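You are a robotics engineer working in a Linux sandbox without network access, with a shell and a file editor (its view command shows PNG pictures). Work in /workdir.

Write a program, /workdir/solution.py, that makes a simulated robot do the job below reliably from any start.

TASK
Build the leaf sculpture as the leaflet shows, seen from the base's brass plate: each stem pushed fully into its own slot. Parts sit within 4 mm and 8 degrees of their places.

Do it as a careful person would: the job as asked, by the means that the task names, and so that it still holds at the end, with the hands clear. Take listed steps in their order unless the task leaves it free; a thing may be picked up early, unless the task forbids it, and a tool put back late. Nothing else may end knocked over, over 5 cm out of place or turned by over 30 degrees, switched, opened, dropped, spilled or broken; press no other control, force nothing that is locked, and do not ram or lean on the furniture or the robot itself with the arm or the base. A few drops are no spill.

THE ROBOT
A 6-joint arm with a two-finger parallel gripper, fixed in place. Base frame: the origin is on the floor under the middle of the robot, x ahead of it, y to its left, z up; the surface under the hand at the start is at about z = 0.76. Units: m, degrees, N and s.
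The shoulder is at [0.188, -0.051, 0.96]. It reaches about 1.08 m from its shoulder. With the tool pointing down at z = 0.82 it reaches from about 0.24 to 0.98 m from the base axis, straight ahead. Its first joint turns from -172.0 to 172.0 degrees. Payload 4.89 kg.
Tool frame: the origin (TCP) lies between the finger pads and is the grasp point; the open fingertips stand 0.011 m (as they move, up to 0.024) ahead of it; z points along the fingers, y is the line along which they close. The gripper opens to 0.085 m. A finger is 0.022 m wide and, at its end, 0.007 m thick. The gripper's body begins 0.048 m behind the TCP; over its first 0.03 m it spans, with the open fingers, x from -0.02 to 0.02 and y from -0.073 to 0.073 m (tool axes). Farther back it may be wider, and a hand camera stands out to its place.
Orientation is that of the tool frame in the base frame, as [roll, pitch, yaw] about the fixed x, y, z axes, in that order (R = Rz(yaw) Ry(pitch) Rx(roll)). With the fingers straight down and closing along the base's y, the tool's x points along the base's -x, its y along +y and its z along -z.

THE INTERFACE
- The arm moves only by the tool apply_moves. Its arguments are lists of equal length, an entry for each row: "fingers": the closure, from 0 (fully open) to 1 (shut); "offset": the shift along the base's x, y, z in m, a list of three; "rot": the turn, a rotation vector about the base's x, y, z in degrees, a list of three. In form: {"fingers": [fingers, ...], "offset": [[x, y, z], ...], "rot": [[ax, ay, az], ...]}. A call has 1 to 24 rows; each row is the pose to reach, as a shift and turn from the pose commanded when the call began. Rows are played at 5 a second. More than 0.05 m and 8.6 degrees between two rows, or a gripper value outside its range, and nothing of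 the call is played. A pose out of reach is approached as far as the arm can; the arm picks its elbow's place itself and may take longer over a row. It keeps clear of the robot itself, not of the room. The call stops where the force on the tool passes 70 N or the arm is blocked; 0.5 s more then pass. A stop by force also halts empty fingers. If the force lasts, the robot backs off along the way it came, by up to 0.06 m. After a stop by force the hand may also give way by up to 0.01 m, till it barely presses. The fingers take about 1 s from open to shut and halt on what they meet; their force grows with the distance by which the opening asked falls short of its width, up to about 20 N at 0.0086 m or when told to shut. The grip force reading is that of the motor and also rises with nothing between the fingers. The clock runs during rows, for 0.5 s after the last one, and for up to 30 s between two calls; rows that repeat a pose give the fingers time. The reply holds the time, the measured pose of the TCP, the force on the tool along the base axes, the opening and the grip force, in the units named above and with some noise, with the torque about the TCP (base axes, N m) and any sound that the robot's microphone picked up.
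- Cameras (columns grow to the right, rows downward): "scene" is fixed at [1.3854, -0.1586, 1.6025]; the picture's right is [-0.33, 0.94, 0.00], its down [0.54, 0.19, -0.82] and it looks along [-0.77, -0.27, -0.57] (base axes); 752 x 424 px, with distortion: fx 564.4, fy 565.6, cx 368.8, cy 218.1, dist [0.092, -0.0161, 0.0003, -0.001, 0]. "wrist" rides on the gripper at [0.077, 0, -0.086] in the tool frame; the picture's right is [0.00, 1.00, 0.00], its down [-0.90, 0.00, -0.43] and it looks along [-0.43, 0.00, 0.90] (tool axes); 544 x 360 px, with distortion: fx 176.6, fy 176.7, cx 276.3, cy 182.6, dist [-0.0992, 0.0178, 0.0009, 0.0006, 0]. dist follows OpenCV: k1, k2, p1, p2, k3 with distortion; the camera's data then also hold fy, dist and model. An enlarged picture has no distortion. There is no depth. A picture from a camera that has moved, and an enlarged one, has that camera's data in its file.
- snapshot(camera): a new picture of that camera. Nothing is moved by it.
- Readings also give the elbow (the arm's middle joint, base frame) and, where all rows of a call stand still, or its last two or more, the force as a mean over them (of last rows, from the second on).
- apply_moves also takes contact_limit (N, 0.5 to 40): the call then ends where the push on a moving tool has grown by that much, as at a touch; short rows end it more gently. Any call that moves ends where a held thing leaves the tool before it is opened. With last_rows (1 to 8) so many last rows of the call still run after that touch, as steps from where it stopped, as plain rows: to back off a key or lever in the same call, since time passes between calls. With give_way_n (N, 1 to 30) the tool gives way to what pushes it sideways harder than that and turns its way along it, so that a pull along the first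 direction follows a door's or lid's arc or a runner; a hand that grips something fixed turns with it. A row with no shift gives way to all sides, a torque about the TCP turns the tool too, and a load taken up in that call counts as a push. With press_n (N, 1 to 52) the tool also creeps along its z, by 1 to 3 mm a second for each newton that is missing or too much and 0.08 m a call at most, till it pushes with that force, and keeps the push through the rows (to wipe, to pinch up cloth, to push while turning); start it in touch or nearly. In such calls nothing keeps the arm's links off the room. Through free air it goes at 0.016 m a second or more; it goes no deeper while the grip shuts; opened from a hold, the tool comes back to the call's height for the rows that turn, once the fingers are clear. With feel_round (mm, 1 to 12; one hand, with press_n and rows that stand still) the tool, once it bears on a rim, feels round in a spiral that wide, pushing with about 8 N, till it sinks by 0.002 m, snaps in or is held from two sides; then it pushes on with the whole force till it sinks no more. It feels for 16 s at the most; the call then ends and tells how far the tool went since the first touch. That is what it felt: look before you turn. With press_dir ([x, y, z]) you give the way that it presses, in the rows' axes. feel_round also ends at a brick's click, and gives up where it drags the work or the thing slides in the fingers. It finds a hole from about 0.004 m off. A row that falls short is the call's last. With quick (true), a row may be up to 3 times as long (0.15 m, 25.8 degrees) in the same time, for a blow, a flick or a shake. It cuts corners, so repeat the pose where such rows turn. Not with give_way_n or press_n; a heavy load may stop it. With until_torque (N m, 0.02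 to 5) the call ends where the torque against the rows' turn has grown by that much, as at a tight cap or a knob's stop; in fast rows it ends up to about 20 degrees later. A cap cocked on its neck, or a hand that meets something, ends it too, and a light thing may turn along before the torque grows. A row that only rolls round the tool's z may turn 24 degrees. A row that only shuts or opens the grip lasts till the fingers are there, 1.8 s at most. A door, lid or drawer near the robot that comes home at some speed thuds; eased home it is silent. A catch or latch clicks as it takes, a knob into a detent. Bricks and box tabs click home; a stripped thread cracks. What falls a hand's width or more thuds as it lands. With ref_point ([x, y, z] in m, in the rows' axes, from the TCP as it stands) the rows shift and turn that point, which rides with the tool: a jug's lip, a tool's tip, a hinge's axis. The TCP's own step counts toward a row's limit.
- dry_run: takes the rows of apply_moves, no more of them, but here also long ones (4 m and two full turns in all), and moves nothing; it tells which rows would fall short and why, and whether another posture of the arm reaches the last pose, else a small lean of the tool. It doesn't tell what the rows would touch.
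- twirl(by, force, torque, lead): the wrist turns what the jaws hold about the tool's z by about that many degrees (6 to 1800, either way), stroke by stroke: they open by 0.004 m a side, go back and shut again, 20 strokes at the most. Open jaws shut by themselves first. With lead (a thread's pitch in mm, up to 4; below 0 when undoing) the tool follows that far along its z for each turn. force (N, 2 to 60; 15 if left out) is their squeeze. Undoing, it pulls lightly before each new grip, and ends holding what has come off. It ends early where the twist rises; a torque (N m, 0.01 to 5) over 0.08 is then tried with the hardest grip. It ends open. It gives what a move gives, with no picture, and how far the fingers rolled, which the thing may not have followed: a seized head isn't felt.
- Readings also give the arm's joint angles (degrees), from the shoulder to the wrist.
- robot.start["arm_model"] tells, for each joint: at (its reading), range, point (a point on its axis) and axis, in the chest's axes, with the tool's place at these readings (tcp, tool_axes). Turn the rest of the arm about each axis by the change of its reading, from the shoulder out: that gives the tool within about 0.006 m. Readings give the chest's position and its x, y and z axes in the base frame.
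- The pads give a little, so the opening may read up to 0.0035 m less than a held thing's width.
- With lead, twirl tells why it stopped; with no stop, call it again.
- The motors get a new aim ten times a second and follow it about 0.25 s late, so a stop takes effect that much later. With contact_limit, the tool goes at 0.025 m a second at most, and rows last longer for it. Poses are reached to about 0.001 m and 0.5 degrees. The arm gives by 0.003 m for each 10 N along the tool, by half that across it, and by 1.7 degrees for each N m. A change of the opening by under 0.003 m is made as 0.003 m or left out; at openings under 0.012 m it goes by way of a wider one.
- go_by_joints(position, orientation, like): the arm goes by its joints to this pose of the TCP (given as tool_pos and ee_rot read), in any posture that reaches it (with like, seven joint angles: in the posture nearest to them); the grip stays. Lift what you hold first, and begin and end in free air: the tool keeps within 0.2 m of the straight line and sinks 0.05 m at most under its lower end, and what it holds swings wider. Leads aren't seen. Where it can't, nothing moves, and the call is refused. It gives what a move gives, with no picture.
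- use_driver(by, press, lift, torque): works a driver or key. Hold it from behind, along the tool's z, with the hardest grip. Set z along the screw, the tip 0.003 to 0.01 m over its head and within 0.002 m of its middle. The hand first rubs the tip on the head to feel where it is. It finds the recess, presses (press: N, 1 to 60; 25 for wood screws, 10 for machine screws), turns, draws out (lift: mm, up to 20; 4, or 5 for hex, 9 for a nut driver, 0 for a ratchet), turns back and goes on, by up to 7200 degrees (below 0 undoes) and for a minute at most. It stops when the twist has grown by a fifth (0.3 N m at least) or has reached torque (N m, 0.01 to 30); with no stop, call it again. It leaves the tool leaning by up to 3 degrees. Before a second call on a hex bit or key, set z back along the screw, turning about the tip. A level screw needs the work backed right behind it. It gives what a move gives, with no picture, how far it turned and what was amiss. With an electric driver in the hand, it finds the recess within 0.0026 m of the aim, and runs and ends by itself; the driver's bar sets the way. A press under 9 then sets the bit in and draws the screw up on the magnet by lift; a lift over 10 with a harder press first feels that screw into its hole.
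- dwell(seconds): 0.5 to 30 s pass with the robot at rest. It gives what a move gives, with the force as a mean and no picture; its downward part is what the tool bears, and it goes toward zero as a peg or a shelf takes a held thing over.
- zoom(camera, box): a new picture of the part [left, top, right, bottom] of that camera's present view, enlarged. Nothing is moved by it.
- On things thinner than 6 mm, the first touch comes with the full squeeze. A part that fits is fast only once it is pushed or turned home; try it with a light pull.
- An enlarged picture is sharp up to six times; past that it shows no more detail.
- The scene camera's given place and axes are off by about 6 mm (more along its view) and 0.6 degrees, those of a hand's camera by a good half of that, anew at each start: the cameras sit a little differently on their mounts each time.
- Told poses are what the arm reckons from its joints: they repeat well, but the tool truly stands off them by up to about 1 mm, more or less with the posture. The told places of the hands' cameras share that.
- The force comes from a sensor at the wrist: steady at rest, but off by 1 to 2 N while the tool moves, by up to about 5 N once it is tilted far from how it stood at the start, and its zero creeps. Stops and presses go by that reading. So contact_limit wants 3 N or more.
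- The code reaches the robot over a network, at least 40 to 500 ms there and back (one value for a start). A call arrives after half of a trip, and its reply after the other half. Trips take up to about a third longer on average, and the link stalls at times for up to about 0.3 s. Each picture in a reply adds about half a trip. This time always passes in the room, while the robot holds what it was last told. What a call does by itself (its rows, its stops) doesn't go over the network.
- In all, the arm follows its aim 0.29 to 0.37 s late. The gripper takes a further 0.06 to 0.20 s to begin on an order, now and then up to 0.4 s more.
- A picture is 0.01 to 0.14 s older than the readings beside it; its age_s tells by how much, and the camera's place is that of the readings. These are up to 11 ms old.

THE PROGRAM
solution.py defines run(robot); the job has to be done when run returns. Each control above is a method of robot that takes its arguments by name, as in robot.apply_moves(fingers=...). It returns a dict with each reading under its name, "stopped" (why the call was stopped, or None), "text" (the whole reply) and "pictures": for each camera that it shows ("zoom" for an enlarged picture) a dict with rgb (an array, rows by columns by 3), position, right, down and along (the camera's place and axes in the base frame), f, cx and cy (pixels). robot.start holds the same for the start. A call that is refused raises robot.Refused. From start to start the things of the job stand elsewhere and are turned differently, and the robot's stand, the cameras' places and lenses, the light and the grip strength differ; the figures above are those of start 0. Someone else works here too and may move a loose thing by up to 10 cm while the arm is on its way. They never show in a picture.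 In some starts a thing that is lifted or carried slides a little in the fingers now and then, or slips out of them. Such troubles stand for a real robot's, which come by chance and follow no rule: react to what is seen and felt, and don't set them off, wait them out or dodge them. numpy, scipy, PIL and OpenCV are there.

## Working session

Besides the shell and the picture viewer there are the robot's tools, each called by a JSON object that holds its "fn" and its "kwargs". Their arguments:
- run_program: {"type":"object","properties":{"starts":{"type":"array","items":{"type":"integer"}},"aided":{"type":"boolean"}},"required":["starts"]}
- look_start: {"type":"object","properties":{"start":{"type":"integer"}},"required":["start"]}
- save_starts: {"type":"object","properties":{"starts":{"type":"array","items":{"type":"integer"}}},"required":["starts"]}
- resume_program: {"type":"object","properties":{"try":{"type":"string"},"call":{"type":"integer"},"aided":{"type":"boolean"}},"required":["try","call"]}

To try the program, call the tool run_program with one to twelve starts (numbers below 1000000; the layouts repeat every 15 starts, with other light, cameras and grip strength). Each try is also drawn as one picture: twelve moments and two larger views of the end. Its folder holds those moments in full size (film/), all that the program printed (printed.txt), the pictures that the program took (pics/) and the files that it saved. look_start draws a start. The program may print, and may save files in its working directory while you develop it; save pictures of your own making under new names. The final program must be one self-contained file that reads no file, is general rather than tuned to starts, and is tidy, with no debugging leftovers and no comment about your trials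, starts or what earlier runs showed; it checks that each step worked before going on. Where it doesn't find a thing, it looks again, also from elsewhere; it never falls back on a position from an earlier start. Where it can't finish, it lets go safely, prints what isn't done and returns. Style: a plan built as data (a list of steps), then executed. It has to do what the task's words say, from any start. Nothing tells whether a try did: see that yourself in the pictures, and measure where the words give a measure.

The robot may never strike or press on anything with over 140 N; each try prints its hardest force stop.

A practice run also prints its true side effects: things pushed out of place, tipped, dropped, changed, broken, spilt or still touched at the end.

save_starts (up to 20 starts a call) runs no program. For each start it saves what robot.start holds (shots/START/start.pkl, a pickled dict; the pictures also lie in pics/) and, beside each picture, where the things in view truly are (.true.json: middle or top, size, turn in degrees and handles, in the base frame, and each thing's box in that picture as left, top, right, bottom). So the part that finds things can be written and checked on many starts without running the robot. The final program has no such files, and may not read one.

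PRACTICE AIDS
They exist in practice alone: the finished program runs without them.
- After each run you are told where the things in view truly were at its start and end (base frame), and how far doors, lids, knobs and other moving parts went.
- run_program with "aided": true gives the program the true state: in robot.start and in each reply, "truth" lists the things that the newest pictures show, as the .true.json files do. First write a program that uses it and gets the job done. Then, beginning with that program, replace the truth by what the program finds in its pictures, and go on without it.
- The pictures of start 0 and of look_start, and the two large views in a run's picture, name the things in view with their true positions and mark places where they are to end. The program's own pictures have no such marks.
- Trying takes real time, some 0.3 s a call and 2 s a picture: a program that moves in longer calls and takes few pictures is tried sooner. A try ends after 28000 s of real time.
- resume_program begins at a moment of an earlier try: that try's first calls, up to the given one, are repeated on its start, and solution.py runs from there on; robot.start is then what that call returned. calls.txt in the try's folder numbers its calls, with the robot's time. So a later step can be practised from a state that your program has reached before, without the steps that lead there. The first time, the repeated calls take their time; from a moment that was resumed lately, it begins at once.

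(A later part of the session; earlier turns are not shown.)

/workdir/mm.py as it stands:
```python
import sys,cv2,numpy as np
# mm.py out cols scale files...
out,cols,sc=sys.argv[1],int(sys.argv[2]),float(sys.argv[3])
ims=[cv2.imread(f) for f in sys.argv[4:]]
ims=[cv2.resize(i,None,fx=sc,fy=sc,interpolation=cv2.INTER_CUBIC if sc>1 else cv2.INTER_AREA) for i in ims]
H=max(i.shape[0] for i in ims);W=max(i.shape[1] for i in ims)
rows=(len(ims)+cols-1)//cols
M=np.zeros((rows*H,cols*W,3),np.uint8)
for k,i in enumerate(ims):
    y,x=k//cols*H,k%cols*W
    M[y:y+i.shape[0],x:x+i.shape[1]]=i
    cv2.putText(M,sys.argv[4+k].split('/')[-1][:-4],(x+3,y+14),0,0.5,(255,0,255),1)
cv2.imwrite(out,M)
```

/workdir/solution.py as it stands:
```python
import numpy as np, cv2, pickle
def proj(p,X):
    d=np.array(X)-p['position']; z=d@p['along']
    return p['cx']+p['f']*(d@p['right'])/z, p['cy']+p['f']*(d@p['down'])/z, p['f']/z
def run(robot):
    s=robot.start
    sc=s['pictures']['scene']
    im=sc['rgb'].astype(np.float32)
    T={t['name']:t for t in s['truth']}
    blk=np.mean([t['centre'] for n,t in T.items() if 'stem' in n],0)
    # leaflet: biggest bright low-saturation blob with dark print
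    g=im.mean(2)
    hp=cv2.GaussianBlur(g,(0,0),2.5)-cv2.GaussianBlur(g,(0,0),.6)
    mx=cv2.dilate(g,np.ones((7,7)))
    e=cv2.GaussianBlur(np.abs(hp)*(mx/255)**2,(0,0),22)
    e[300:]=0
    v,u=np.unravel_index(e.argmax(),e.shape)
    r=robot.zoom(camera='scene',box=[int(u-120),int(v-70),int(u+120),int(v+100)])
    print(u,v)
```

{"fn": "run_program", "kwargs": {"starts": [0,1,2,3,4,5,6,7,8,9,10,11], "aided": true}}

```text
start 0: the program ran to its end; ended at 0 s after 1 calls; force stops 0; side effects: none; picture: runs/005_start0/film.png
truly, at the start (base frame, m): sculpture base middle [0.026, -0.546, 0.776], turned 14.0 degrees; short gold leaf stem middle [0.693, -0.625, 0.765], turned 80.0 degrees; short green leaf stem middle [0.44, -0.404, 0.765], turned 90.0 degrees; short black leaf stem middle [0.611, -0.663, 0.765], turned -95.0 degrees; medium gold leaf stem middle [0.719, -0.506, 0.765], turned -135.0 degrees; medium green leaf stem middle [0.369, -0.531, 0.765], turned 136.0 degrees; medium black leaf stem middle [0.658, -0.42, 0.765], turned -113.0 degrees; tall gold leaf stem middle [0.56, -0.757, 0.774], turned 90.0 degrees; tall green leaf stem middle [0.438, -0.695, 0.765], turned 20.0 degrees; tall black leaf stem middle [0.678, -0.625, 0.774], turned 107.0 degrees; teaspoon middle [-0.19, -0.74, 0.767], turned 80.0 degrees; sculpture leaflet middle [0.198, -0.78, 0.893], turned 171.0 degrees; right table drawer middle [-0.15, -0.56, 0.65], slid to 0.0 (shut 0.0, open 0.33); mug middle [-0.31, -0.75, 0.807], turned 150.0 degrees
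truly, at the end (base frame, m): sculpture base middle [0.026, -0.546, 0.776], turned 14.0 degrees; short gold leaf stem middle [0.693, -0.625, 0.765], turned 80.0 degrees; short green leaf stem middle [0.44, -0.404, 0.765], turned 90.0 degrees; short black leaf stem middle [0.611, -0.663, 0.765], turned -95.0 degrees; medium gold leaf stem middle [0.719, -0.506, 0.765], turned -135.0 degrees; medium green leaf stem middle [0.369, -0.531, 0.765], turned 136.0 degrees; medium black leaf stem middle [0.658, -0.42, 0.765], turned -113.0 degrees; tall gold leaf stem middle [0.56, -0.757, 0.774], turned 90.0 degrees; tall green leaf stem middle [0.438, -0.695, 0.765], turned 20.0 degrees; tall black leaf stem middle [0.678, -0.625, 0.774], turned 107.0 degrees; teaspoon middle [-0.19, -0.74, 0.767], turned 80.0 degrees; sculpture leaflet middle [0.198, -0.78, 0.893], turned 171.0 degrees; right table drawer middle [-0.15, -0.56, 0.65], slid to 0.0 (shut 0.0, open 0.33); mug middle [-0.31, -0.75, 0.807], turned 150.0 degrees
truly, parts that move: right table drawer slides from 0 (shut) to 330 (open) mm: 0 at the start, 0 to 0 on the way, 0 at the end
276 119

start 1: the program ran to its end; ended at 0 s after 1 calls; force stops 0; side effects: none; picture: runs/005_start1/film.png
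truly, at the start (base frame, m): sculpture base middle [0.207, -0.492, 0.776], turned -27.0 degrees; short gold leaf stem middle [0.567, -0.396, 0.787], turned -175.0 degrees; short green leaf stem middle [0.678, -0.634, 0.765], turned -10.0 degrees; short black leaf stem middle [0.534, -0.597, 0.773], turned -81.0 degrees; medium gold leaf stem middle [0.828, -0.496, 0.77], turned -139.0 degrees; medium green leaf stem middle [0.737, -0.372, 0.765], turned -127.0 degrees; medium black leaf stem middle [0.835, -0.485, 0.765], turned 88.0 degrees; tall gold leaf stem middle [0.534, -0.61, 0.765], turned 35.0 degrees; tall green leaf stem middle [0.802, -0.628, 0.765], turned 66.0 degrees; tall black leaf stem middle [0.58, -0.49, 0.787], turned -129.0 degrees; sculpture leaflet middle [0.278, -0.739, 0.893], turned -178.0 degrees
truly, at the end (base frame, m): sculpture base middle [0.207, -0.492, 0.776], turned -27.0 degrees; short gold leaf stem middle [0.567, -0.396, 0.787], turned -175.0 degrees; short green leaf stem middle [0.678, -0.634, 0.765], turned -10.0 degrees; short black leaf stem middle [0.534, -0.597, 0.773], turned -81.0 degrees; medium gold leaf stem middle [0.828, -0.496, 0.77], turned -139.0 degrees; medium green leaf stem middle [0.737, -0.372, 0.765], turned -127.0 degrees; medium black leaf stem middle [0.835, -0.485, 0.765], turned 88.0 degrees; tall gold leaf stem middle [0.534, -0.61, 0.765], turned 35.0 degrees; tall green leaf stem middle [0.802, -0.628, 0.765], turned 66.0 degrees; tall black leaf stem middle [0.58, -0.49, 0.787], turned -129.0 degrees; sculpture leaflet middle [0.278, -0.739, 0.893], turned -178.0 degrees
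346 91

start 2: the program ran to its end; ended at 0 s after 1 calls; force stops 0; side effects: none; picture: runs/005_start2/film.png
truly, at the start (base frame, m): sculpture base middle [0.125, -0.552, 0.776], turned -165.0 degrees; short gold leaf stem middle [0.711, -0.573, 0.767], turned 47.0 degrees; short green leaf stem middle [0.699, -0.435, 0.765], turned -127.0 degrees; short black leaf stem middle [0.649, -0.588, 0.768], turned 98.0 degrees; medium gold leaf stem middle [0.735, -0.486, 0.765], turned -86.0 degrees; medium green leaf stem middle [0.469, -0.367, 0.765], turned -96.0 degrees; medium black leaf stem middle [0.663, -0.419, 0.773], turned -13.0 degrees; tall gold leaf stem middle [0.635, -0.6, 0.765], turned 106.0 degrees; tall green leaf stem middle [0.6, -0.547, 0.863], turned 180.0 degrees; tall black leaf stem middle [0.35, -0.473, 0.783], turned 137.0 degrees; leaf packing block middle [0.535, -0.482, 0.772], turned 180.0 degrees
truly, at the end (base frame, m): sculpture base middle [0.125, -0.552, 0.776], turned -165.0 degrees; short gold leaf stem middle [0.711, -0.573, 0.767], turned 47.0 degrees; short green leaf stem middle [0.699, -0.435, 0.765], turned -127.0 degrees; short black leaf stem middle [0.649, -0.588, 0.768], turned 98.0 degrees; medium gold leaf stem middle [0.735, -0.486, 0.765], turned -86.0 degrees; medium green leaf stem middle [0.469, -0.367, 0.765], turned -96.0 degrees; medium black leaf stem middle [0.663, -0.419, 0.773], turned -13.0 degrees; tall gold leaf stem middle [0.635, -0.6, 0.765], turned 106.0 degrees; tall green leaf stem middle [0.6, -0.547, 0.863], turned 180.0 degrees; tall black leaf stem middle [0.35, -0.473, 0.783], turned 137.0 degrees; leaf packing block middle [0.535, -0.482, 0.772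], turned 180.0 degrees
260 111

start 3: the program crashed; ended at 0 s after 1 calls; force stops 0; side effects: none; picture: runs/005_start3/film.png
truly, at the start (base frame, m): sculpture base middle [0.397, 0.174, 0.776], turned -59.0 degrees; short gold leaf stem middle [0.382, 0.65, 0.818], turned -93.0 degrees; short green leaf stem middle [0.313, 0.79, 0.765], turned -169.0 degrees; short black leaf stem middle [0.502, 0.478, 0.765], turned -13.0 degrees; medium gold leaf stem middle [0.382, 0.585, 0.84], turned -90.0 degrees; medium green leaf stem middle [0.488, 0.768, 0.765], turned 137.0 degrees; medium black leaf stem middle [0.426, 0.4, 0.765], turned 38.0 degrees; tall gold leaf stem middle [0.294, 0.469, 0.765], turned 77.0 degrees; tall green leaf stem middle [0.578, 0.634, 0.765], turned 120.0 degrees; tall black leaf stem middle [0.253, 0.583, 0.765], turned 173.0 degrees; leaf packing block middle [0.382, 0.585, 0.772], turned -90.0 degrees; remote power key middle [0.551, 0.573, 0.784], slid to -0.0 (shut 0.0, open 0.002); remote louder key middle [0.585, 0.571, 0.784], slid to -0.0 (shut 0.0, open 0.002)
truly, at the end (base frame, m): sculpture base middle [0.397, 0.174, 0.776], turned -59.0 degrees; short gold leaf stem middle [0.382, 0.65, 0.818], turned -93.0 degrees; short green leaf stem middle [0.313, 0.79, 0.765], turned -169.0 degrees; short black leaf stem middle [0.502, 0.478, 0.765], turned -13.0 degrees; medium gold leaf stem middle [0.382, 0.585, 0.84], turned -90.0 degrees; medium green leaf stem middle [0.488, 0.768, 0.765], turned 137.0 degrees; medium black leaf stem middle [0.426, 0.4, 0.765], turned 38.0 degrees; tall gold leaf stem middle [0.294, 0.469, 0.765], turned 77.0 degrees; tall green leaf stem middle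 [0.578, 0.634, 0.765], turned 120.0 degrees; tall black leaf stem middle [0.253, 0.583, 0.765], turned 173.0 degrees; leaf packing block middle [0.382, 0.585, 0.772], turned -90.0 degrees; remote power key middle [0.551, 0.573, 0.784], slid to -0.0 (shut 0.0, open 0.002); remote louder key middle [0.585, 0.571, 0.784], slid to -0.0 (shut 0.0, open 0.002)
truly, parts that move: remote power key slides from 0 (shut) to 2 (open) mm: -0 at the start, -0 to -0 on the way, -0 at the end; remote louder key slides from 0 (shut) to 2 (open) mm: -0 at the start, -0 to -0 on the way, -0 at the end
Traceback (most recent call last):
  File "solution.py", line 18, in run
    r=robot.zoom(camera='scene',box=[int(u-120),int(v-70),int(u+120),int(v+100)])
Refused: -9 is not a number from 0 to 424

start 4: the program ran to its end; ended at 0 s after 1 calls; force stops 0; side effects: none; picture: runs/005_start4/film.png
truly, at the start (base frame, m): sculpture base middle [0.269, -0.406, 0.776], turned 174.0 degrees; short gold leaf stem middle [0.588, -0.312, 0.765], turned -100.0 degrees; short green leaf stem middle [0.847, -0.4, 0.765], turned 93.0 degrees; short black leaf stem middle [0.599, -0.427, 0.787], turned 89.0 degrees; medium gold leaf stem middle [0.685, -0.432, 0.84], turned 174.0 degrees; medium green leaf stem middle [0.833, -0.602, 0.765], turned 15.0 degrees; medium black leaf stem middle [0.737, -0.659, 0.765], turned 165.0 degrees; tall gold leaf stem middle [0.521, -0.553, 0.765], turned -84.0 degrees; tall green leaf stem middle [0.699, -0.381, 0.787], turned -156.0 degrees; tall black leaf stem middle [0.895, -0.462, 0.774], turned -178.0 degrees; teaspoon middle [-0.04, -0.64, 0.767], turned 80.0 degrees; mug middle [-0.16, -0.65, 0.807], turned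 150.0 degrees; right table drawer middle [0.0, -0.46, 0.65], slid to 0.0 (shut 0.0, open 0.33)
truly, at the end (base frame, m): sculpture base middle [0.269, -0.406, 0.776], turned 174.0 degrees; short gold leaf stem middle [0.588, -0.312, 0.765], turned -100.0 degrees; short green leaf stem middle [0.847, -0.4, 0.765], turned 93.0 degrees; short black leaf stem middle [0.599, -0.427, 0.787], turned 89.0 degrees; medium gold leaf stem middle [0.685, -0.432, 0.84], turned 174.0 degrees; medium green leaf stem middle [0.833, -0.602, 0.765], turned 15.0 degrees; medium black leaf stem middle [0.737, -0.659, 0.765], turned 165.0 degrees; tall gold leaf stem middle [0.521, -0.553, 0.765], turned -84.0 degrees; tall green leaf stem middle [0.699, -0.381, 0.787], turned -156.0 degrees; tall black leaf stem middle [0.895, -0.462, 0.774], turned -178.0 degrees; teaspoon middle [-0.04, -0.64, 0.767], turned 80.0 degrees; mug middle [-0.16, -0.65, 0.807], turned 150.0 degrees; right table drawer middle [0.0, -0.46, 0.65], slid to 0.0 (shut 0.0, open 0.33)
truly, parts that move: right table drawer slides from 0 (shut) to 330 (open) mm: 0 at the start, 0 to 0 on the way, 0 at the end
276 100

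start 5: the program ran to its end; ended at 1 s after 1 calls; force stops 0; side effects: none; picture: runs/005_start5/film.png
truly, at the start (base frame, m): sculpture base middle [0.165, -0.538, 0.776], turned -19.0 degrees; short gold leaf stem middle [0.578, -0.433, 0.794], turned 151.0 degrees; short green leaf stem middle [0.67, -0.693, 0.765], turned -10.0 degrees; short black leaf stem middle [0.721, -0.684, 0.765], turned 35.0 degrees; medium gold leaf stem middle [0.686, -0.407, 0.765], turned -91.0 degrees; medium green leaf stem middle [0.58, -0.649, 0.784], turned 138.0 degrees; medium black leaf stem middle [0.65, -0.532, 0.84], turned -180.0 degrees; tall gold leaf stem middle [0.789, -0.559, 0.765], turned 50.0 degrees; tall green leaf stem middle [0.541, -0.534, 0.787], turned 86.0 degrees; tall black leaf stem middle [0.585, -0.597, 0.863], turned -180.0 degrees
truly, at the end (base frame, m): sculpture base middle [0.165, -0.538, 0.776], turned -19.0 degrees; short gold leaf stem middle [0.578, -0.433, 0.794], turned 151.0 degrees; short green leaf stem middle [0.67, -0.693, 0.765], turned -10.0 degrees; short black leaf stem middle [0.721, -0.684, 0.765], turned 35.0 degrees; medium gold leaf stem middle [0.686, -0.407, 0.765], turned -91.0 degrees; medium green leaf stem middle [0.58, -0.649, 0.784], turned 138.0 degrees; medium black leaf stem middle [0.65, -0.532, 0.84], turned -180.0 degrees; tall gold leaf stem middle [0.789, -0.559, 0.765], turned 50.0 degrees; tall green leaf stem middle [0.541, -0.534, 0.787], turned 86.0 degrees; tall black leaf stem middle [0.585, -0.597, 0.863], turned -180.0 degrees
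296 85

start 6: the program ran to its end; ended at 1 s after 1 calls; force stops 0; side effects: none; picture: runs/005_start6/film.png
truly, at the start (base frame, m): sculpture base middle [0.291, -0.55, 0.776], turned -11.0 degrees; short gold leaf stem middle [0.802, -0.469, 0.765], turned 92.0 degrees; short green leaf stem middle [0.695, -0.358, 0.765], turned 111.0 degrees; short black leaf stem middle [0.55, -0.355, 0.765], turned 102.0 degrees; medium gold leaf stem middle [0.643, -0.395, 0.787], turned -147.0 degrees; medium green leaf stem middle [0.574, -0.679, 0.765], turned -169.0 degrees; medium black leaf stem middle [0.778, -0.65, 0.774], turned 139.0 degrees; tall gold leaf stem middle [0.59, -0.513, 0.787], turned 69.0 degrees; tall green leaf stem middle [0.466, -0.625, 0.765], turned 111.0 degrees; tall black leaf stem middle [0.586, -0.458, 0.787], turned -114.0 degrees
truly, at the end (base frame, m): sculpture base middle [0.291, -0.55, 0.776], turned -11.0 degrees; short gold leaf stem middle [0.802, -0.469, 0.765], turned 92.0 degrees; short green leaf stem middle [0.695, -0.358, 0.765], turned 111.0 degrees; short black leaf stem middle [0.55, -0.355, 0.765], turned 102.0 degrees; medium gold leaf stem middle [0.643, -0.395, 0.787], turned -147.0 degrees; medium green leaf stem middle [0.574, -0.679, 0.765], turned -169.0 degrees; medium black leaf stem middle [0.778, -0.65, 0.774], turned 139.0 degrees; tall gold leaf stem middle [0.59, -0.513, 0.787], turned 69.0 degrees; tall green leaf stem middle [0.466, -0.625, 0.765], turned 111.0 degrees; tall black leaf stem middle [0.586, -0.458, 0.787], turned -114.0 degrees
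311 83

start 7: the program ran to its end; ended at 0 s after 1 calls; force stops 0; side effects: none; picture: runs/005_start7/film.png
truly, at the start (base frame, m): sculpture base middle [0.188, -0.515, 0.776], turned -20.0 degrees; short gold leaf stem middle [0.521, -0.409, 0.765], turned -33.0 degrees; short green leaf stem middle [0.622, -0.405, 0.765], turned -81.0 degrees; short black leaf stem middle [0.541, -0.706, 0.765], turned 12.0 degrees; medium gold leaf stem middle [0.447, -0.538, 0.765], turned 87.0 degrees; medium green leaf stem middle [0.754, -0.581, 0.765], turned 174.0 degrees; medium black leaf stem middle [0.7, -0.521, 0.84], turned -179.0 degrees; tall gold leaf stem middle [0.677, -0.739, 0.765], turned 178.0 degrees; tall green leaf stem middle [0.809, -0.564, 0.765], turned 42.0 degrees; tall black leaf stem middle [0.52, -0.623, 0.765], turned -141.0 degrees
truly, at the end (base frame, m): sculpture base middle [0.188, -0.515, 0.776], turned -20.0 degrees; short gold leaf stem middle [0.521, -0.409, 0.765], turned -33.0 degrees; short green leaf stem middle [0.622, -0.405, 0.765], turned -81.0 degrees; short black leaf stem middle [0.541, -0.706, 0.765], turned 12.0 degrees; medium gold leaf stem middle [0.447, -0.538, 0.765], turned 87.0 degrees; medium green leaf stem middle [0.754, -0.581, 0.765], turned 174.0 degrees; medium black leaf stem middle [0.7, -0.521, 0.84], turned -179.0 degrees; tall gold leaf stem middle [0.677, -0.739, 0.765], turned 178.0 degrees; tall green leaf stem middle [0.809, -0.564, 0.765], turned 42.0 degrees; tall black leaf stem middle [0.52, -0.623, 0.765], turned -141.0 degrees
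255 89

start 8: the program ran to its end; ended at 0 s after 1 calls; force stops 0; side effects: none; picture: runs/005_start8/film.png
truly, at the start (base frame, m): sculpture base middle [0.274, -0.397, 0.776], turned -180.0 degrees; short gold leaf stem middle [0.852, -0.416, 0.765], turned 25.0 degrees; short green leaf stem middle [0.594, -0.648, 0.765], turned -180.0 degrees; short black leaf stem middle [0.522, -0.473, 0.765], turned 108.0 degrees; medium gold leaf stem middle [0.699, -0.389, 0.787], turned 44.0 degrees; medium green leaf stem middle [0.827, -0.371, 0.774], turned 4.0 degrees; medium black leaf stem middle [0.871, -0.512, 0.765], turned -128.0 degrees; tall gold leaf stem middle [0.62, -0.547, 0.863], turned 180.0 degrees; tall green leaf stem middle [0.801, -0.583, 0.765], turned 137.0 degrees; tall black leaf stem middle [0.685, -0.352, 0.765], turned 90.0 degrees; leaf packing block middle [0.685, -0.482, 0.772], turned 180.0 degrees
truly, at the end (base frame, m): sculpture base middle [0.274, -0.397, 0.776], turned -180.0 degrees; short gold leaf stem middle [0.852, -0.416, 0.765], turned 25.0 degrees; short green leaf stem middle [0.594, -0.648, 0.765], turned -180.0 degrees; short black leaf stem middle [0.522, -0.473, 0.765], turned 108.0 degrees; medium gold leaf stem middle [0.699, -0.389, 0.787], turned 44.0 degrees; medium green leaf stem middle [0.827, -0.371, 0.774], turned 4.0 degrees; medium black leaf stem middle [0.871, -0.512, 0.765], turned -128.0 degrees; tall gold leaf stem middle [0.62, -0.547, 0.863], turned 180.0 degrees; tall green leaf stem middle [0.801, -0.583, 0.765], turned 137.0 degrees; tall black leaf stem middle [0.685, -0.352, 0.765], turned 90.0 degrees; leaf packing block middle [0.685, -0.482,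 0.772], turned 180.0 degrees
279 87

start 9: the program ran to its end; ended at 0 s after 1 calls; force stops 0; side effects: none; picture: runs/005_start9/film.png
truly, at the start (base frame, m): sculpture base middle [0.172, -0.524, 0.776], turned -163.0 degrees; short gold leaf stem middle [0.663, -0.693, 0.771], turned -164.0 degrees; short green leaf stem middle [0.764, -0.461, 0.765], turned 24.0 degrees; short black leaf stem middle [0.808, -0.512, 0.775], turned 108.0 degrees; medium gold leaf stem middle [0.554, -0.41, 0.765], turned 92.0 degrees; medium green leaf stem middle [0.562, -0.57, 0.787], turned 56.0 degrees; medium black leaf stem middle [0.7, -0.532, 0.84], turned 180.0 degrees; tall gold leaf stem middle [0.746, -0.653, 0.765], turned 105.0 degrees; tall green leaf stem middle [0.853, -0.59, 0.765], turned -103.0 degrees; tall black leaf stem middle [0.527, -0.634, 0.765], turned -169.0 degrees; sculpture leaflet middle [0.25, -0.765, 0.893], turned 177.0 degrees; teaspoon middle [-0.09, -0.74, 0.767], turned 80.0 degrees
truly, at the end (base frame, m): sculpture base middle [0.172, -0.524, 0.776], turned -163.0 degrees; short gold leaf stem middle [0.663, -0.693, 0.771], turned -164.0 degrees; short green leaf stem middle [0.764, -0.461, 0.765], turned 24.0 degrees; short black leaf stem middle [0.808, -0.512, 0.775], turned 108.0 degrees; medium gold leaf stem middle [0.554, -0.41, 0.765], turned 92.0 degrees; medium green leaf stem middle [0.562, -0.57, 0.787], turned 56.0 degrees; medium black leaf stem middle [0.7, -0.532, 0.84], turned 180.0 degrees; tall gold leaf stem middle [0.746, -0.653, 0.765], turned 105.0 degrees; tall green leaf stem middle [0.853, -0.59, 0.765], turned -103.0 degrees; tall black leaf stem middle [0.527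, -0.634, 0.765], turned -169.0 degrees; sculpture leaflet middle [0.25, -0.765, 0.893], turned 177.0 degrees; teaspoon middle [-0.09, -0.74, 0.767], turned 80.0 degrees
325 115

start 10: the program ran to its end; ended at 0 s after 1 calls; force stops 0; side effects: none; picture: runs/005_start10/film.png
truly, at the start (base frame, m): sculpture base middle [0.196, -0.437, 0.776], turned -27.0 degrees; short gold leaf stem middle [0.726, -0.549, 0.765], turned -50.0 degrees; short green leaf stem middle [0.782, -0.53, 0.765], turned -25.0 degrees; short black leaf stem middle [0.584, -0.588, 0.765], turned 25.0 degrees; medium gold leaf stem middle [0.515, -0.311, 0.765], turned 133.0 degrees; medium green leaf stem middle [0.57, -0.432, 0.84], turned -180.0 degrees; medium black leaf stem middle [0.76, -0.554, 0.769], turned -67.0 degrees; tall gold leaf stem middle [0.664, -0.345, 0.787], turned -119.0 degrees; tall green leaf stem middle [0.7, -0.497, 0.863], turned -180.0 degrees; tall black leaf stem middle [0.846, -0.411, 0.774], turned 177.0 degrees; teaspoon middle [-0.09, -0.64, 0.767], turned 80.0 degrees; sculpture leaflet middle [0.326, -0.683, 0.893], turned -179.0 degrees; mug middle [-0.21, -0.65, 0.807], turned 150.0 degrees; right table drawer middle [-0.05, -0.46, 0.65], slid to 0.0 (shut 0.0, open 0.33); milk jug middle [-0.08, -0.84, 0.81], turned -180.0 degrees; tumbler middle [0.07, -0.87, 0.806], turned 180.0 degrees
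truly, at the end (base frame, m): sculpture base middle [0.196, -0.437, 0.776], turned -27.0 degrees; short gold leaf stem middle [0.726, -0.549, 0.765], turned -50.0 degrees; short green leaf stem middle [0.782, -0.53, 0.765], turned -25.0 degrees; short black leaf stem middle [0.584, -0.588, 0.765], turned 25.0 degrees; medium gold leaf stem middle [0.515, -0.311, 0.765], turned 133.0 degrees; medium green leaf stem middle [0.57, -0.432, 0.84], turned -180.0 degrees; medium black leaf stem middle [0.76, -0.554, 0.769], turned -67.0 degrees; tall gold leaf stem middle [0.664, -0.345, 0.787], turned -119.0 degrees; tall green leaf stem middle [0.7, -0.497, 0.863], turned -180.0 degrees; tall black leaf stem middle [0.846, -0.411, 0.774], turned 177.0 degrees; teaspoon middle [-0.09, -0.64, 0.767], turned 80.0 degrees; sculpture leaflet middle [0.326, -0.683, 0.893], turned -179.0 degrees; mug middle [-0.21, -0.65, 0.807], turned 150.0 degrees; right table drawer middle [-0.05, -0.46, 0.65], slid to 0.0 (shut 0.0, open 0.33); milk jug middle [-0.08, -0.84, 0.81], turned -180.0 degrees; tumbler middle [0.07, -0.87, 0.806], turned 180.0 degrees
truly, parts that move: right table drawer slides from 0 (shut) to 330 (open) mm: 0 at the start, 0 to 0 on the way, 0 at the end
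289 88

start 11: the program ran to its end; ended at 0 s after 1 calls; force stops 0; side effects: none; picture: runs/005_start11/film.png
truly, at the start (base frame, m): sculpture base middle [0.226, -0.547, 0.776], turned 177.0 degrees; short gold leaf stem middle [0.651, -0.492, 0.765], turned 170.0 degrees; short green leaf stem middle [0.655, -0.386, 0.765], turned 172.0 degrees; short black leaf stem middle [0.444, -0.474, 0.788], turned -93.0 degrees; medium gold leaf stem middle [0.435, -0.316, 0.765], turned 112.0 degrees; medium green leaf stem middle [0.651, -0.314, 0.765], turned -117.0 degrees; medium black leaf stem middle [0.721, -0.437, 0.768], turned 90.0 degrees; tall gold leaf stem middle [0.47, -0.505, 0.863], turned 180.0 degrees; tall green leaf stem middle [0.468, -0.65, 0.765], turned 179.0 degrees; tall black leaf stem middle [0.65, -0.328, 0.772], turned -111.0 degrees; sculpture leaflet middle [0.2, -0.705, 0.893], turned 180.0 degrees; leaf packing block middle [0.535, -0.432, 0.772], turned 180.0 degrees
truly, at the end (base frame, m): sculpture base middle [0.226, -0.547, 0.776], turned 177.0 degrees; short gold leaf stem middle [0.651, -0.492, 0.765], turned 170.0 degrees; short green leaf stem middle [0.655, -0.386, 0.765], turned 172.0 degrees; short black leaf stem middle [0.444, -0.474, 0.788], turned -93.0 degrees; medium gold leaf stem middle [0.435, -0.316, 0.765], turned 112.0 degrees; medium green leaf stem middle [0.651, -0.314, 0.765], turned -117.0 degrees; medium black leaf stem middle [0.721, -0.437, 0.768], turned 90.0 degrees; tall gold leaf stem middle [0.47, -0.505, 0.863], turned 180.0 degrees; tall green leaf stem middle [0.468, -0.65, 0.765], turned 179.0 degrees; tall black leaf stem middle [0.65, -0.328,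 0.772], turned -111.0 degrees; sculpture leaflet middle [0.2, -0.705, 0.893], turned 180.0 degrees; leaf packing block middle [0.535, -0.432, 0.772], turned 180.0 degrees
290 79
```

```bash
cd /workdir; python3 mm.py v/a.png 3 1.0 $(for i in 0 1 2 4 5 6 7 8 9 10 11; do echo runs/005_start$i/pics/001_zoom.png; done)
```

```text
(no output)
```

View /workdir/v/a.png

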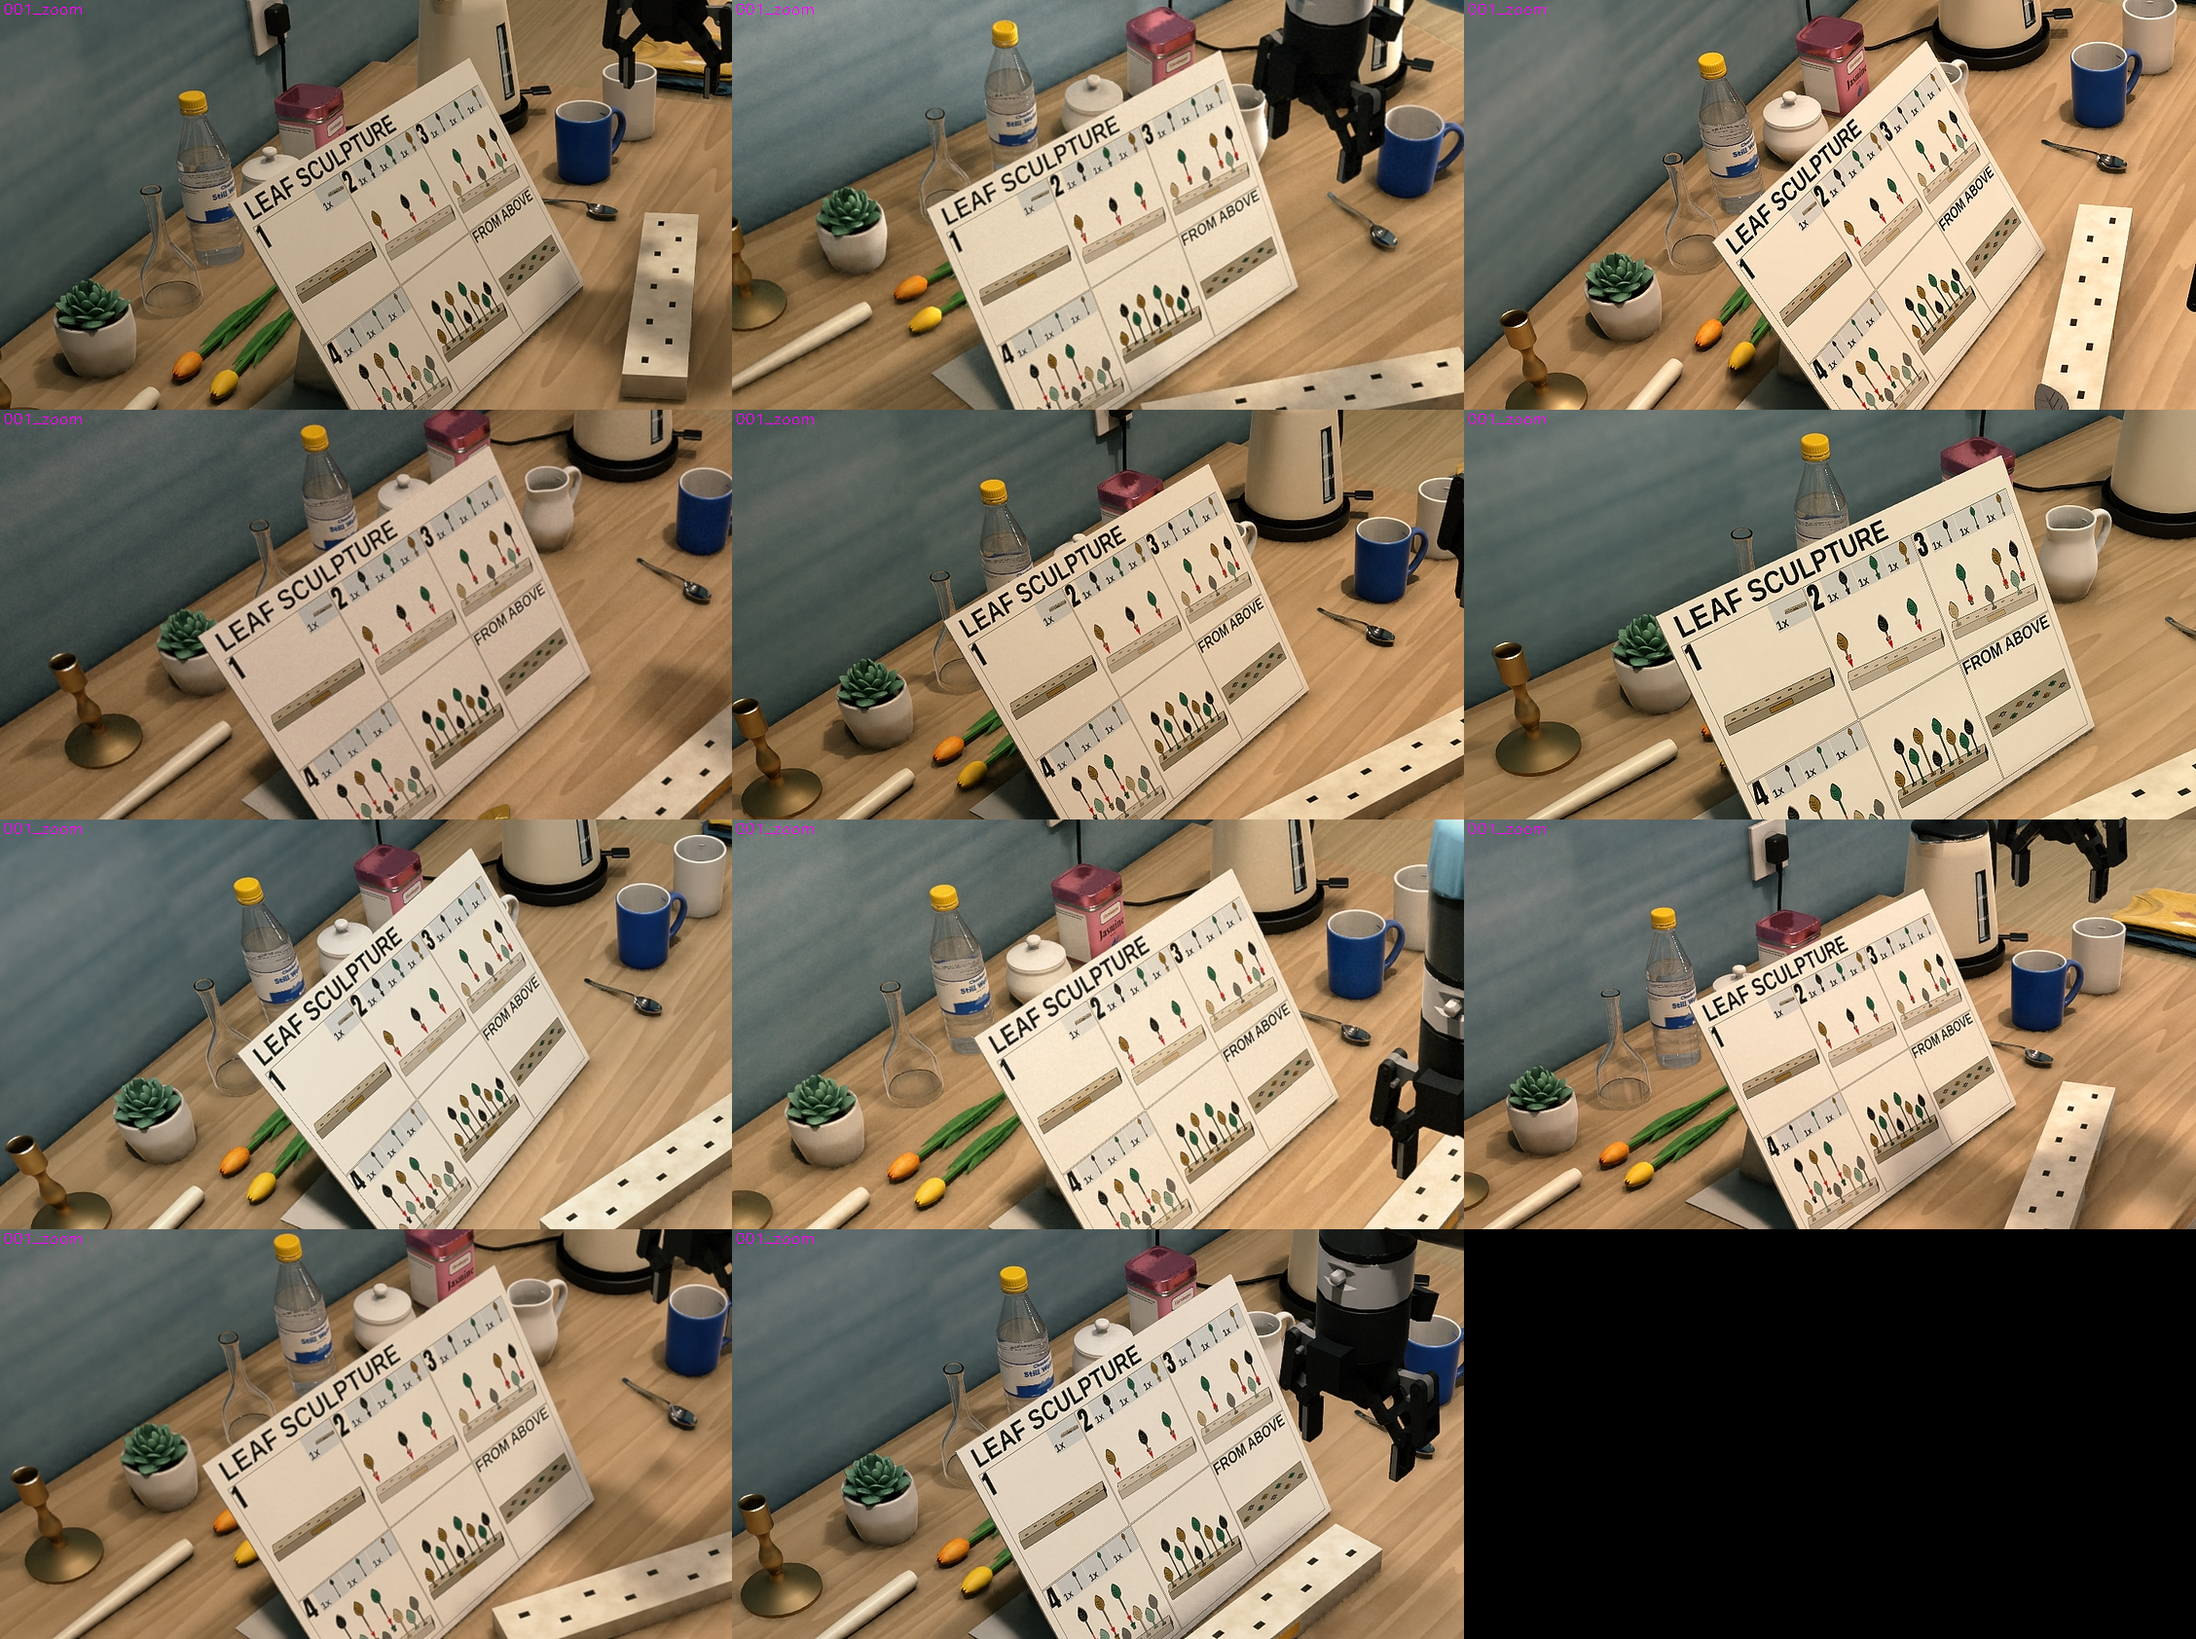

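```bash
cd /workdir; cat > lib0.py <<'E'
import numpy as np, cv2, pickle, time
from scipy.spatial.transform import Rotation as Rot
def unit(v):
    v=np.asarray(v,float); return v/np.linalg.norm(v)
def frame(z,x):
    z=unit(z); x=np.asarray(x,float); x=unit(x-(x@z)*z)
    return np.column_stack([x,np.cross(z,x),z])
def proj(p,X):
    d=np.array(X,float)-p['position']; z=d@p['along']
    x,y=(d@p['right'])/z,(d@p['down'])/z
    if 'dist' in p:
        k1,k2,p1,p2,k3=p['dist']; r=x*x+y*y; g=1+k1*r+k2*r*r
        x,y=x*g+2*p1*x*y+p2*(r+2*x*x),y*g+p1*(r+2*y*y)+2*p2*x*y
    return p['cx']+p['f']*x, p['cy']+p.get('fy',p['f'])*y, p['f']/z
class B:
    def __init__(s,robot):
        s.r=robot; s.last=robot.start; s.f=0.0; s.log=[]
        s.sc=robot.start.get('pictures',{}).get('scene')
    def pose(s):
        return np.array(s.last['tool_pos']),Rot.from_euler('xyz',s.last['ee_rot'],degrees=True).as_matrix()
    def keep(s,r):
        s.last=r; return r
    def move(s,p=None,R=None,f=None,step=0.04,ang=8,hold=0,**kw):
        p0,R0=s.pose()
        p=p0 if p is None else np.array(p,float); R=R0 if R is None else R
        if f is not None: s.f=f
        rv=Rot.from_matrix(R@R0.T).as_rotvec(degrees=True)
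        n=max(1,int(np.ceil(max(np.linalg.norm(p-p0)/step,np.linalg.norm(rv)/ang))))
        done=0
        while done<n:
            m=min(24-hold,n-done)
            k=list(range(1,m+1))+[m]*(hold if done+m==n else 0)
            t=time.time()
            s.keep(s.r.apply_moves(fingers=[s.f]*len(k),offset=[list((p-p0)*i/n) for i in k],rot=[list(rv*i/n) for i in k],**kw))
            done+=m
            if s.last['stopped']: print('stopped',s.last['stopped']); break
        return s.last
    def rel(s,d,n=1,f=None,hold=0,rv=(0,0,0),**kw):
        if f is not None: s.f=f
        k=list(range(1,n+1))+[n]*hold
        s.keep(s.r.apply_moves(fingers=[s.f]*len(k),offset=[list(np.array(d,float)*i/n) for i in k],rot=[list(np.array(rv,float)*i/n) for i in k],**kw))
        if s.last['stopped']: print('stopped',s.last['stopped'])
        return s.last
    def joints(s,p,R,**kw):
        return s.keep(s.r.go_by_joints(position=list(map(float,p)),orientation=list(Rot.from_matrix(R).as_euler('xyz',degrees=True)),**kw))
    def snap(s,cam):
        r=s.r.snapshot(camera=cam); s.log.append(r); return r['pictures'][cam]
    def zoomat(s,cam,pic,X,zoom):
        u,v,k=proj(pic,X); H,W=pic['rgb'].shape[:2]
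        w,h=W/zoom/2,H/zoom/2
        u=min(max(u,w),W-w); v=min(max(v,h),H-h)
        r=s.r.zoom(camera=cam,box=[float(u-w),float(v-h),float(u+w),float(v+h)]); s.log.append(r)
        return r['pictures']['zoom']
    def st(s,tag=''):
        l=s.last
        print(tag,l['clock'],l['tool_pos'],l['ee_rot'],'F',l['ft_force'],'T',l['wrist_torque'],'w',l['grip_width'],l['grip_force'],l['joint angles'])
    def save(s):
        pickle.dump(s.log,open('log.pkl','wb'))
E
cat > body.py <<'E'
def run(robot):
    import os
    print(os.getcwd(), os.path.exists('/workdir/lib0.py'))
    b=B(robot)
    t=time.time()
    r=b.move([0.45,-0.3,1.1]); print(time.time()-t, r.keys(), list(r.get('pictures',{}))); print(r['text'])
    # gripper seen from the scene camera, two sides, open and shut
    sc=b.sc
    c=np.array(sc['position'])-np.array([0.55,-0.2,1.15]); 
    a=unit(-c); up=unit(np.array([0,0,1.])-a*a[2])
    Rface=frame(-up,a*-1)
    b.move([0.55,-0.2,1.05],frame([0,0,-1],[-1,0,0]))
    Rface=frame([0,0,-1],[-c[0],-c[1],0])
    b.move([0.6,-0.35,0.95],Rface); b.st()
    for f in (0,0.75,1):
        b.rel([0,0,0],f=f,hold=5); b.st()
        t=time.time(); b.zoomat('scene',sc,[0.6,-0.35,1.0],2.6); print(time.time()-t)
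        b.snap('wrist')
    b.move([0.6,-0.35,0.95],Rot.from_euler('z',-90,degrees=True).as_matrix()@Rface); b.st()
    b.zoomat('scene',sc,[0.6,-0.35,1.03],2.2)
    b.rel([0,0,0],f=0,hold=5)
    # leaflet
    R=frame([0,-0.5,-1],[0,1,0])
    b.move([0.28,-0.45,1.1],frame([0,0,-1],[0,1,0]))
    b.move([0.28,-0.58,0.95],R); b.st()
    w=b.snap('wrist')
    r=robot.zoom(camera='wrist',box=[136,90,408,270]); b.log.append(r); print(r['text'],r.keys(),{k:(v if k!='rgb' else v.shape) for k,v in r['pictures']['zoom'].items()})
    b.zoomat('wrist',w,[0.28,-0.70,0.83],3.5)
    b.zoomat('wrist',w,[0.15,-0.70,0.83],3.5)
    b.save()
E
cat lib0.py body.py > solution.py
```

```text
(no output)
```

{"fn": "run_program", "kwargs": {"starts": [13], "aided": true}}

```text
start 13: the program ran to its end; ended at 26 s after 21 calls; force stops 0; side effects: none; picture: runs/006_start13/film.png
truly, at the start (base frame, m): sculpture base middle [0.183, -0.474, 0.776], turned 147.0 degrees; short gold leaf stem middle [0.729, -0.415, 0.765], turned 56.0 degrees; short green leaf stem middle [0.609, -0.361, 0.765], turned -94.0 degrees; short black leaf stem middle [0.52, -0.417, 0.818], turned -180.0 degrees; medium gold leaf stem middle [0.589, -0.611, 0.778], turned 47.0 degrees; medium green leaf stem middle [0.697, -0.574, 0.765], turned 151.0 degrees; medium black leaf stem middle [0.765, -0.394, 0.765], turned -146.0 degrees; tall gold leaf stem middle [0.778, -0.538, 0.774], turned -37.0 degrees; tall green leaf stem middle [0.763, -0.671, 0.768], turned 46.0 degrees; tall black leaf stem middle [0.566, -0.405, 0.787], turned -130.0 degrees
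truly, at the end (base frame, m): sculpture base middle [0.183, -0.474, 0.776], turned 147.0 degrees; short gold leaf stem middle [0.729, -0.415, 0.765], turned 56.0 degrees; short green leaf stem middle [0.609, -0.361, 0.765], turned -94.0 degrees; short black leaf stem middle [0.52, -0.417, 0.818], turned -180.0 degrees; medium gold leaf stem middle [0.589, -0.611, 0.778], turned 47.0 degrees; medium green leaf stem middle [0.697, -0.574, 0.765], turned 151.0 degrees; medium black leaf stem middle [0.765, -0.394, 0.765], turned -146.0 degrees; tall gold leaf stem middle [0.778, -0.538, 0.774], turned -37.0 degrees; tall green leaf stem middle [0.763, -0.671, 0.768], turned 46.0 degrees; tall black leaf stem middle [0.566, -0.405, 0.787], turned -130.0 degrees; sculpture leaflet middle [0.196, -0.743, 0.893], turned -180.0 degrees; remote power key middle [0.57, -0.651, 0.784], slid to -0.0 (shut 0.0, open 0.002); remote louder key middle [0.568, -0.685, 0.784], slid to -0.0 (shut 0.0, open 0.002); remote quieter key middle [0.569, -0.709, 0.784], slid to -0.0 (shut 0.0, open 0.002); remote channel key middle [0.588, -0.684, 0.784], slid to -0.0 (shut 0.0, open 0.002); leaf packing block middle [0.585, -0.482, 0.772], turned -180.0 degrees
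truly, parts that move: left table drawer slides from 0 (shut) to 330 (open) mm: 0 at the start, 0 to 0 on the way, 0 at the end; remote power key slides from 0 (shut) to 2 (open) mm: -0 at the start, -0 to -0 on the way, -0 at the end; remote channel key slides from 0 (shut) to 2 (open) mm: -0 at the start, -0 to -0 on the way, -0 at the end; remote louder key slides from 0 (shut) to 2 (open) mm: -0 at the start, -0 to -0 on the way, -0 at the end; remote mute key slides from 0 (shut) to 2 (open) mm: -0 at the start, -0 to -0 on the way, -0 at the end; remote quieter key slides from 0 (shut) to 2 (open) mm: -0 at the start, -0 to -0 on the way, -0 at the end
/workdir/runs/006_start13 True
1.3630051612854004 dict_keys(['stopped', 'text', 'clock', 'tool_pos', 'ee_rot', 'ft_force', 'wrist_torque', 'grip_width', 'grip_force', 'joint angles', 'elbow', "joints allow a turn about the tool's z of", 'chest position', 'chest axes', 'truth', 'pictures']) []
clock: 2.0
tool_pos: [0.45, -0.3, 1.1]
ee_rot: [-179.8, 0.1, 179.8]
ft_force: [0.1, 0.4, 0.2]
wrist_torque: [-0.05, 0.02, -0.01]
grip_width: 0.0851
grip_force: 0.1
joint angles: [-53.3, -2.3, 0.0, 98.6, 96.5, 90.0, -53.2]
elbow: [0.0549, 0.0181, 1.3851]
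joints allow a turn about the tool's z of: [220.0, -120.0]
chest position: [0.0002, 0.0, 0.96]
chest axes: [[1.0, -0.0001, 0.0], [0.0001, 1.0, 0.0], [0.0, 0.0, 1.0]]
 5.4 [0.6, -0.3507, 0.9502] [179.6, 0.1, -146.6] F [-0.4, 0.2, -0.2] T [-0.03, -0.03, 0.02] w 0.0851 0.0 [-45.1, 23.8, 0.0, 89.6, 113.1, 89.8, -78.5]
 7.5 [0.5997, -0.3502, 0.9493] [179.7, 0.1, -146.6] F [-0.5, 0.3, -0.1] T [-0.04, -0.03, 0.01] w 0.0851 0.1 [-45.1, 23.7, 0.0, 89.9, 113.4, 89.8, -78.4]
1.056333303451538
 10.9 [0.5997, -0.3502, 0.9494] [179.7, 0.1, -146.6] F [-0.5, 0.1, -0.3] T [-0.01, -0.05, 0.02] w 0.0217 0.1 [-45.1, 23.7, 0.0, 89.9, 113.4, 89.8, -78.4]
1.0719428062438965
 13.8 [0.5997, -0.3501, 0.9493] [179.7, 0.1, -146.6] F [-0.7, 0.1, -0.4] T [-0.02, -0.07, 0.02] w 0.0 28.4 [-45.1, 23.7, 0.0, 89.9, 113.4, 89.8, -78.4]
0.7301504611968994
 17.4 [0.5997, -0.3499, 0.9504] [-179.8, 0.0, 123.3] F [0.0, 0.1, 0.1] T [-0.01, 0.0, -0.01] w 0.0 28.3 [-44.9, 23.6, 0.0, 90.0, 113.6, 90.2, 11.8]
 25.5 [0.2802, -0.5795, 0.9503] [-179.8, 26.1, 90.1] F [0.6, 0.0, 0.2] T [0.02, 0.11, -0.06] w 0.0847 0.0 [-79.8, 14.9, 0.0, 114.0, 154.7, 94.7, 9.1]
1.82 times; it has an f, cx and cy of its own dict_keys(['stopped', 'text', '1.82 times; it has an f, cx and cy of its own', 'truth', 'pictures']) {'position': array([ 0.2805, -0.4723,  0.9936]), 'right': array([ 1.0e+00,  5.0e-04, -3.2e-03]), 'down': array([ 0.0029, -0.6197,  0.7849]), 'along': array([-0.0016, -0.7849, -0.6197]), 'f': 321.2, 'cx': 282.0, 'cy': 185.1, 'age_s': 0.021, 'rgb': (358, 544, 3)}
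```

```bash
cd /workdir; ls runs/006_start13/pics | grep png | tr '\n' ' '; python3 mm.py v/a.png 3 0.9 $(ls runs/006_start13/pics/*.png | grep -v 000_)
```

```text
000_scene.png 000_wrist.png 006_zoom.png 007_wrist.png 010_zoom.png 011_wrist.png 013_zoom.png 014_wrist.png 017_zoom.png 022_wrist.png 023_zoom.png 024_zoom.png 025_zoom.png 
```

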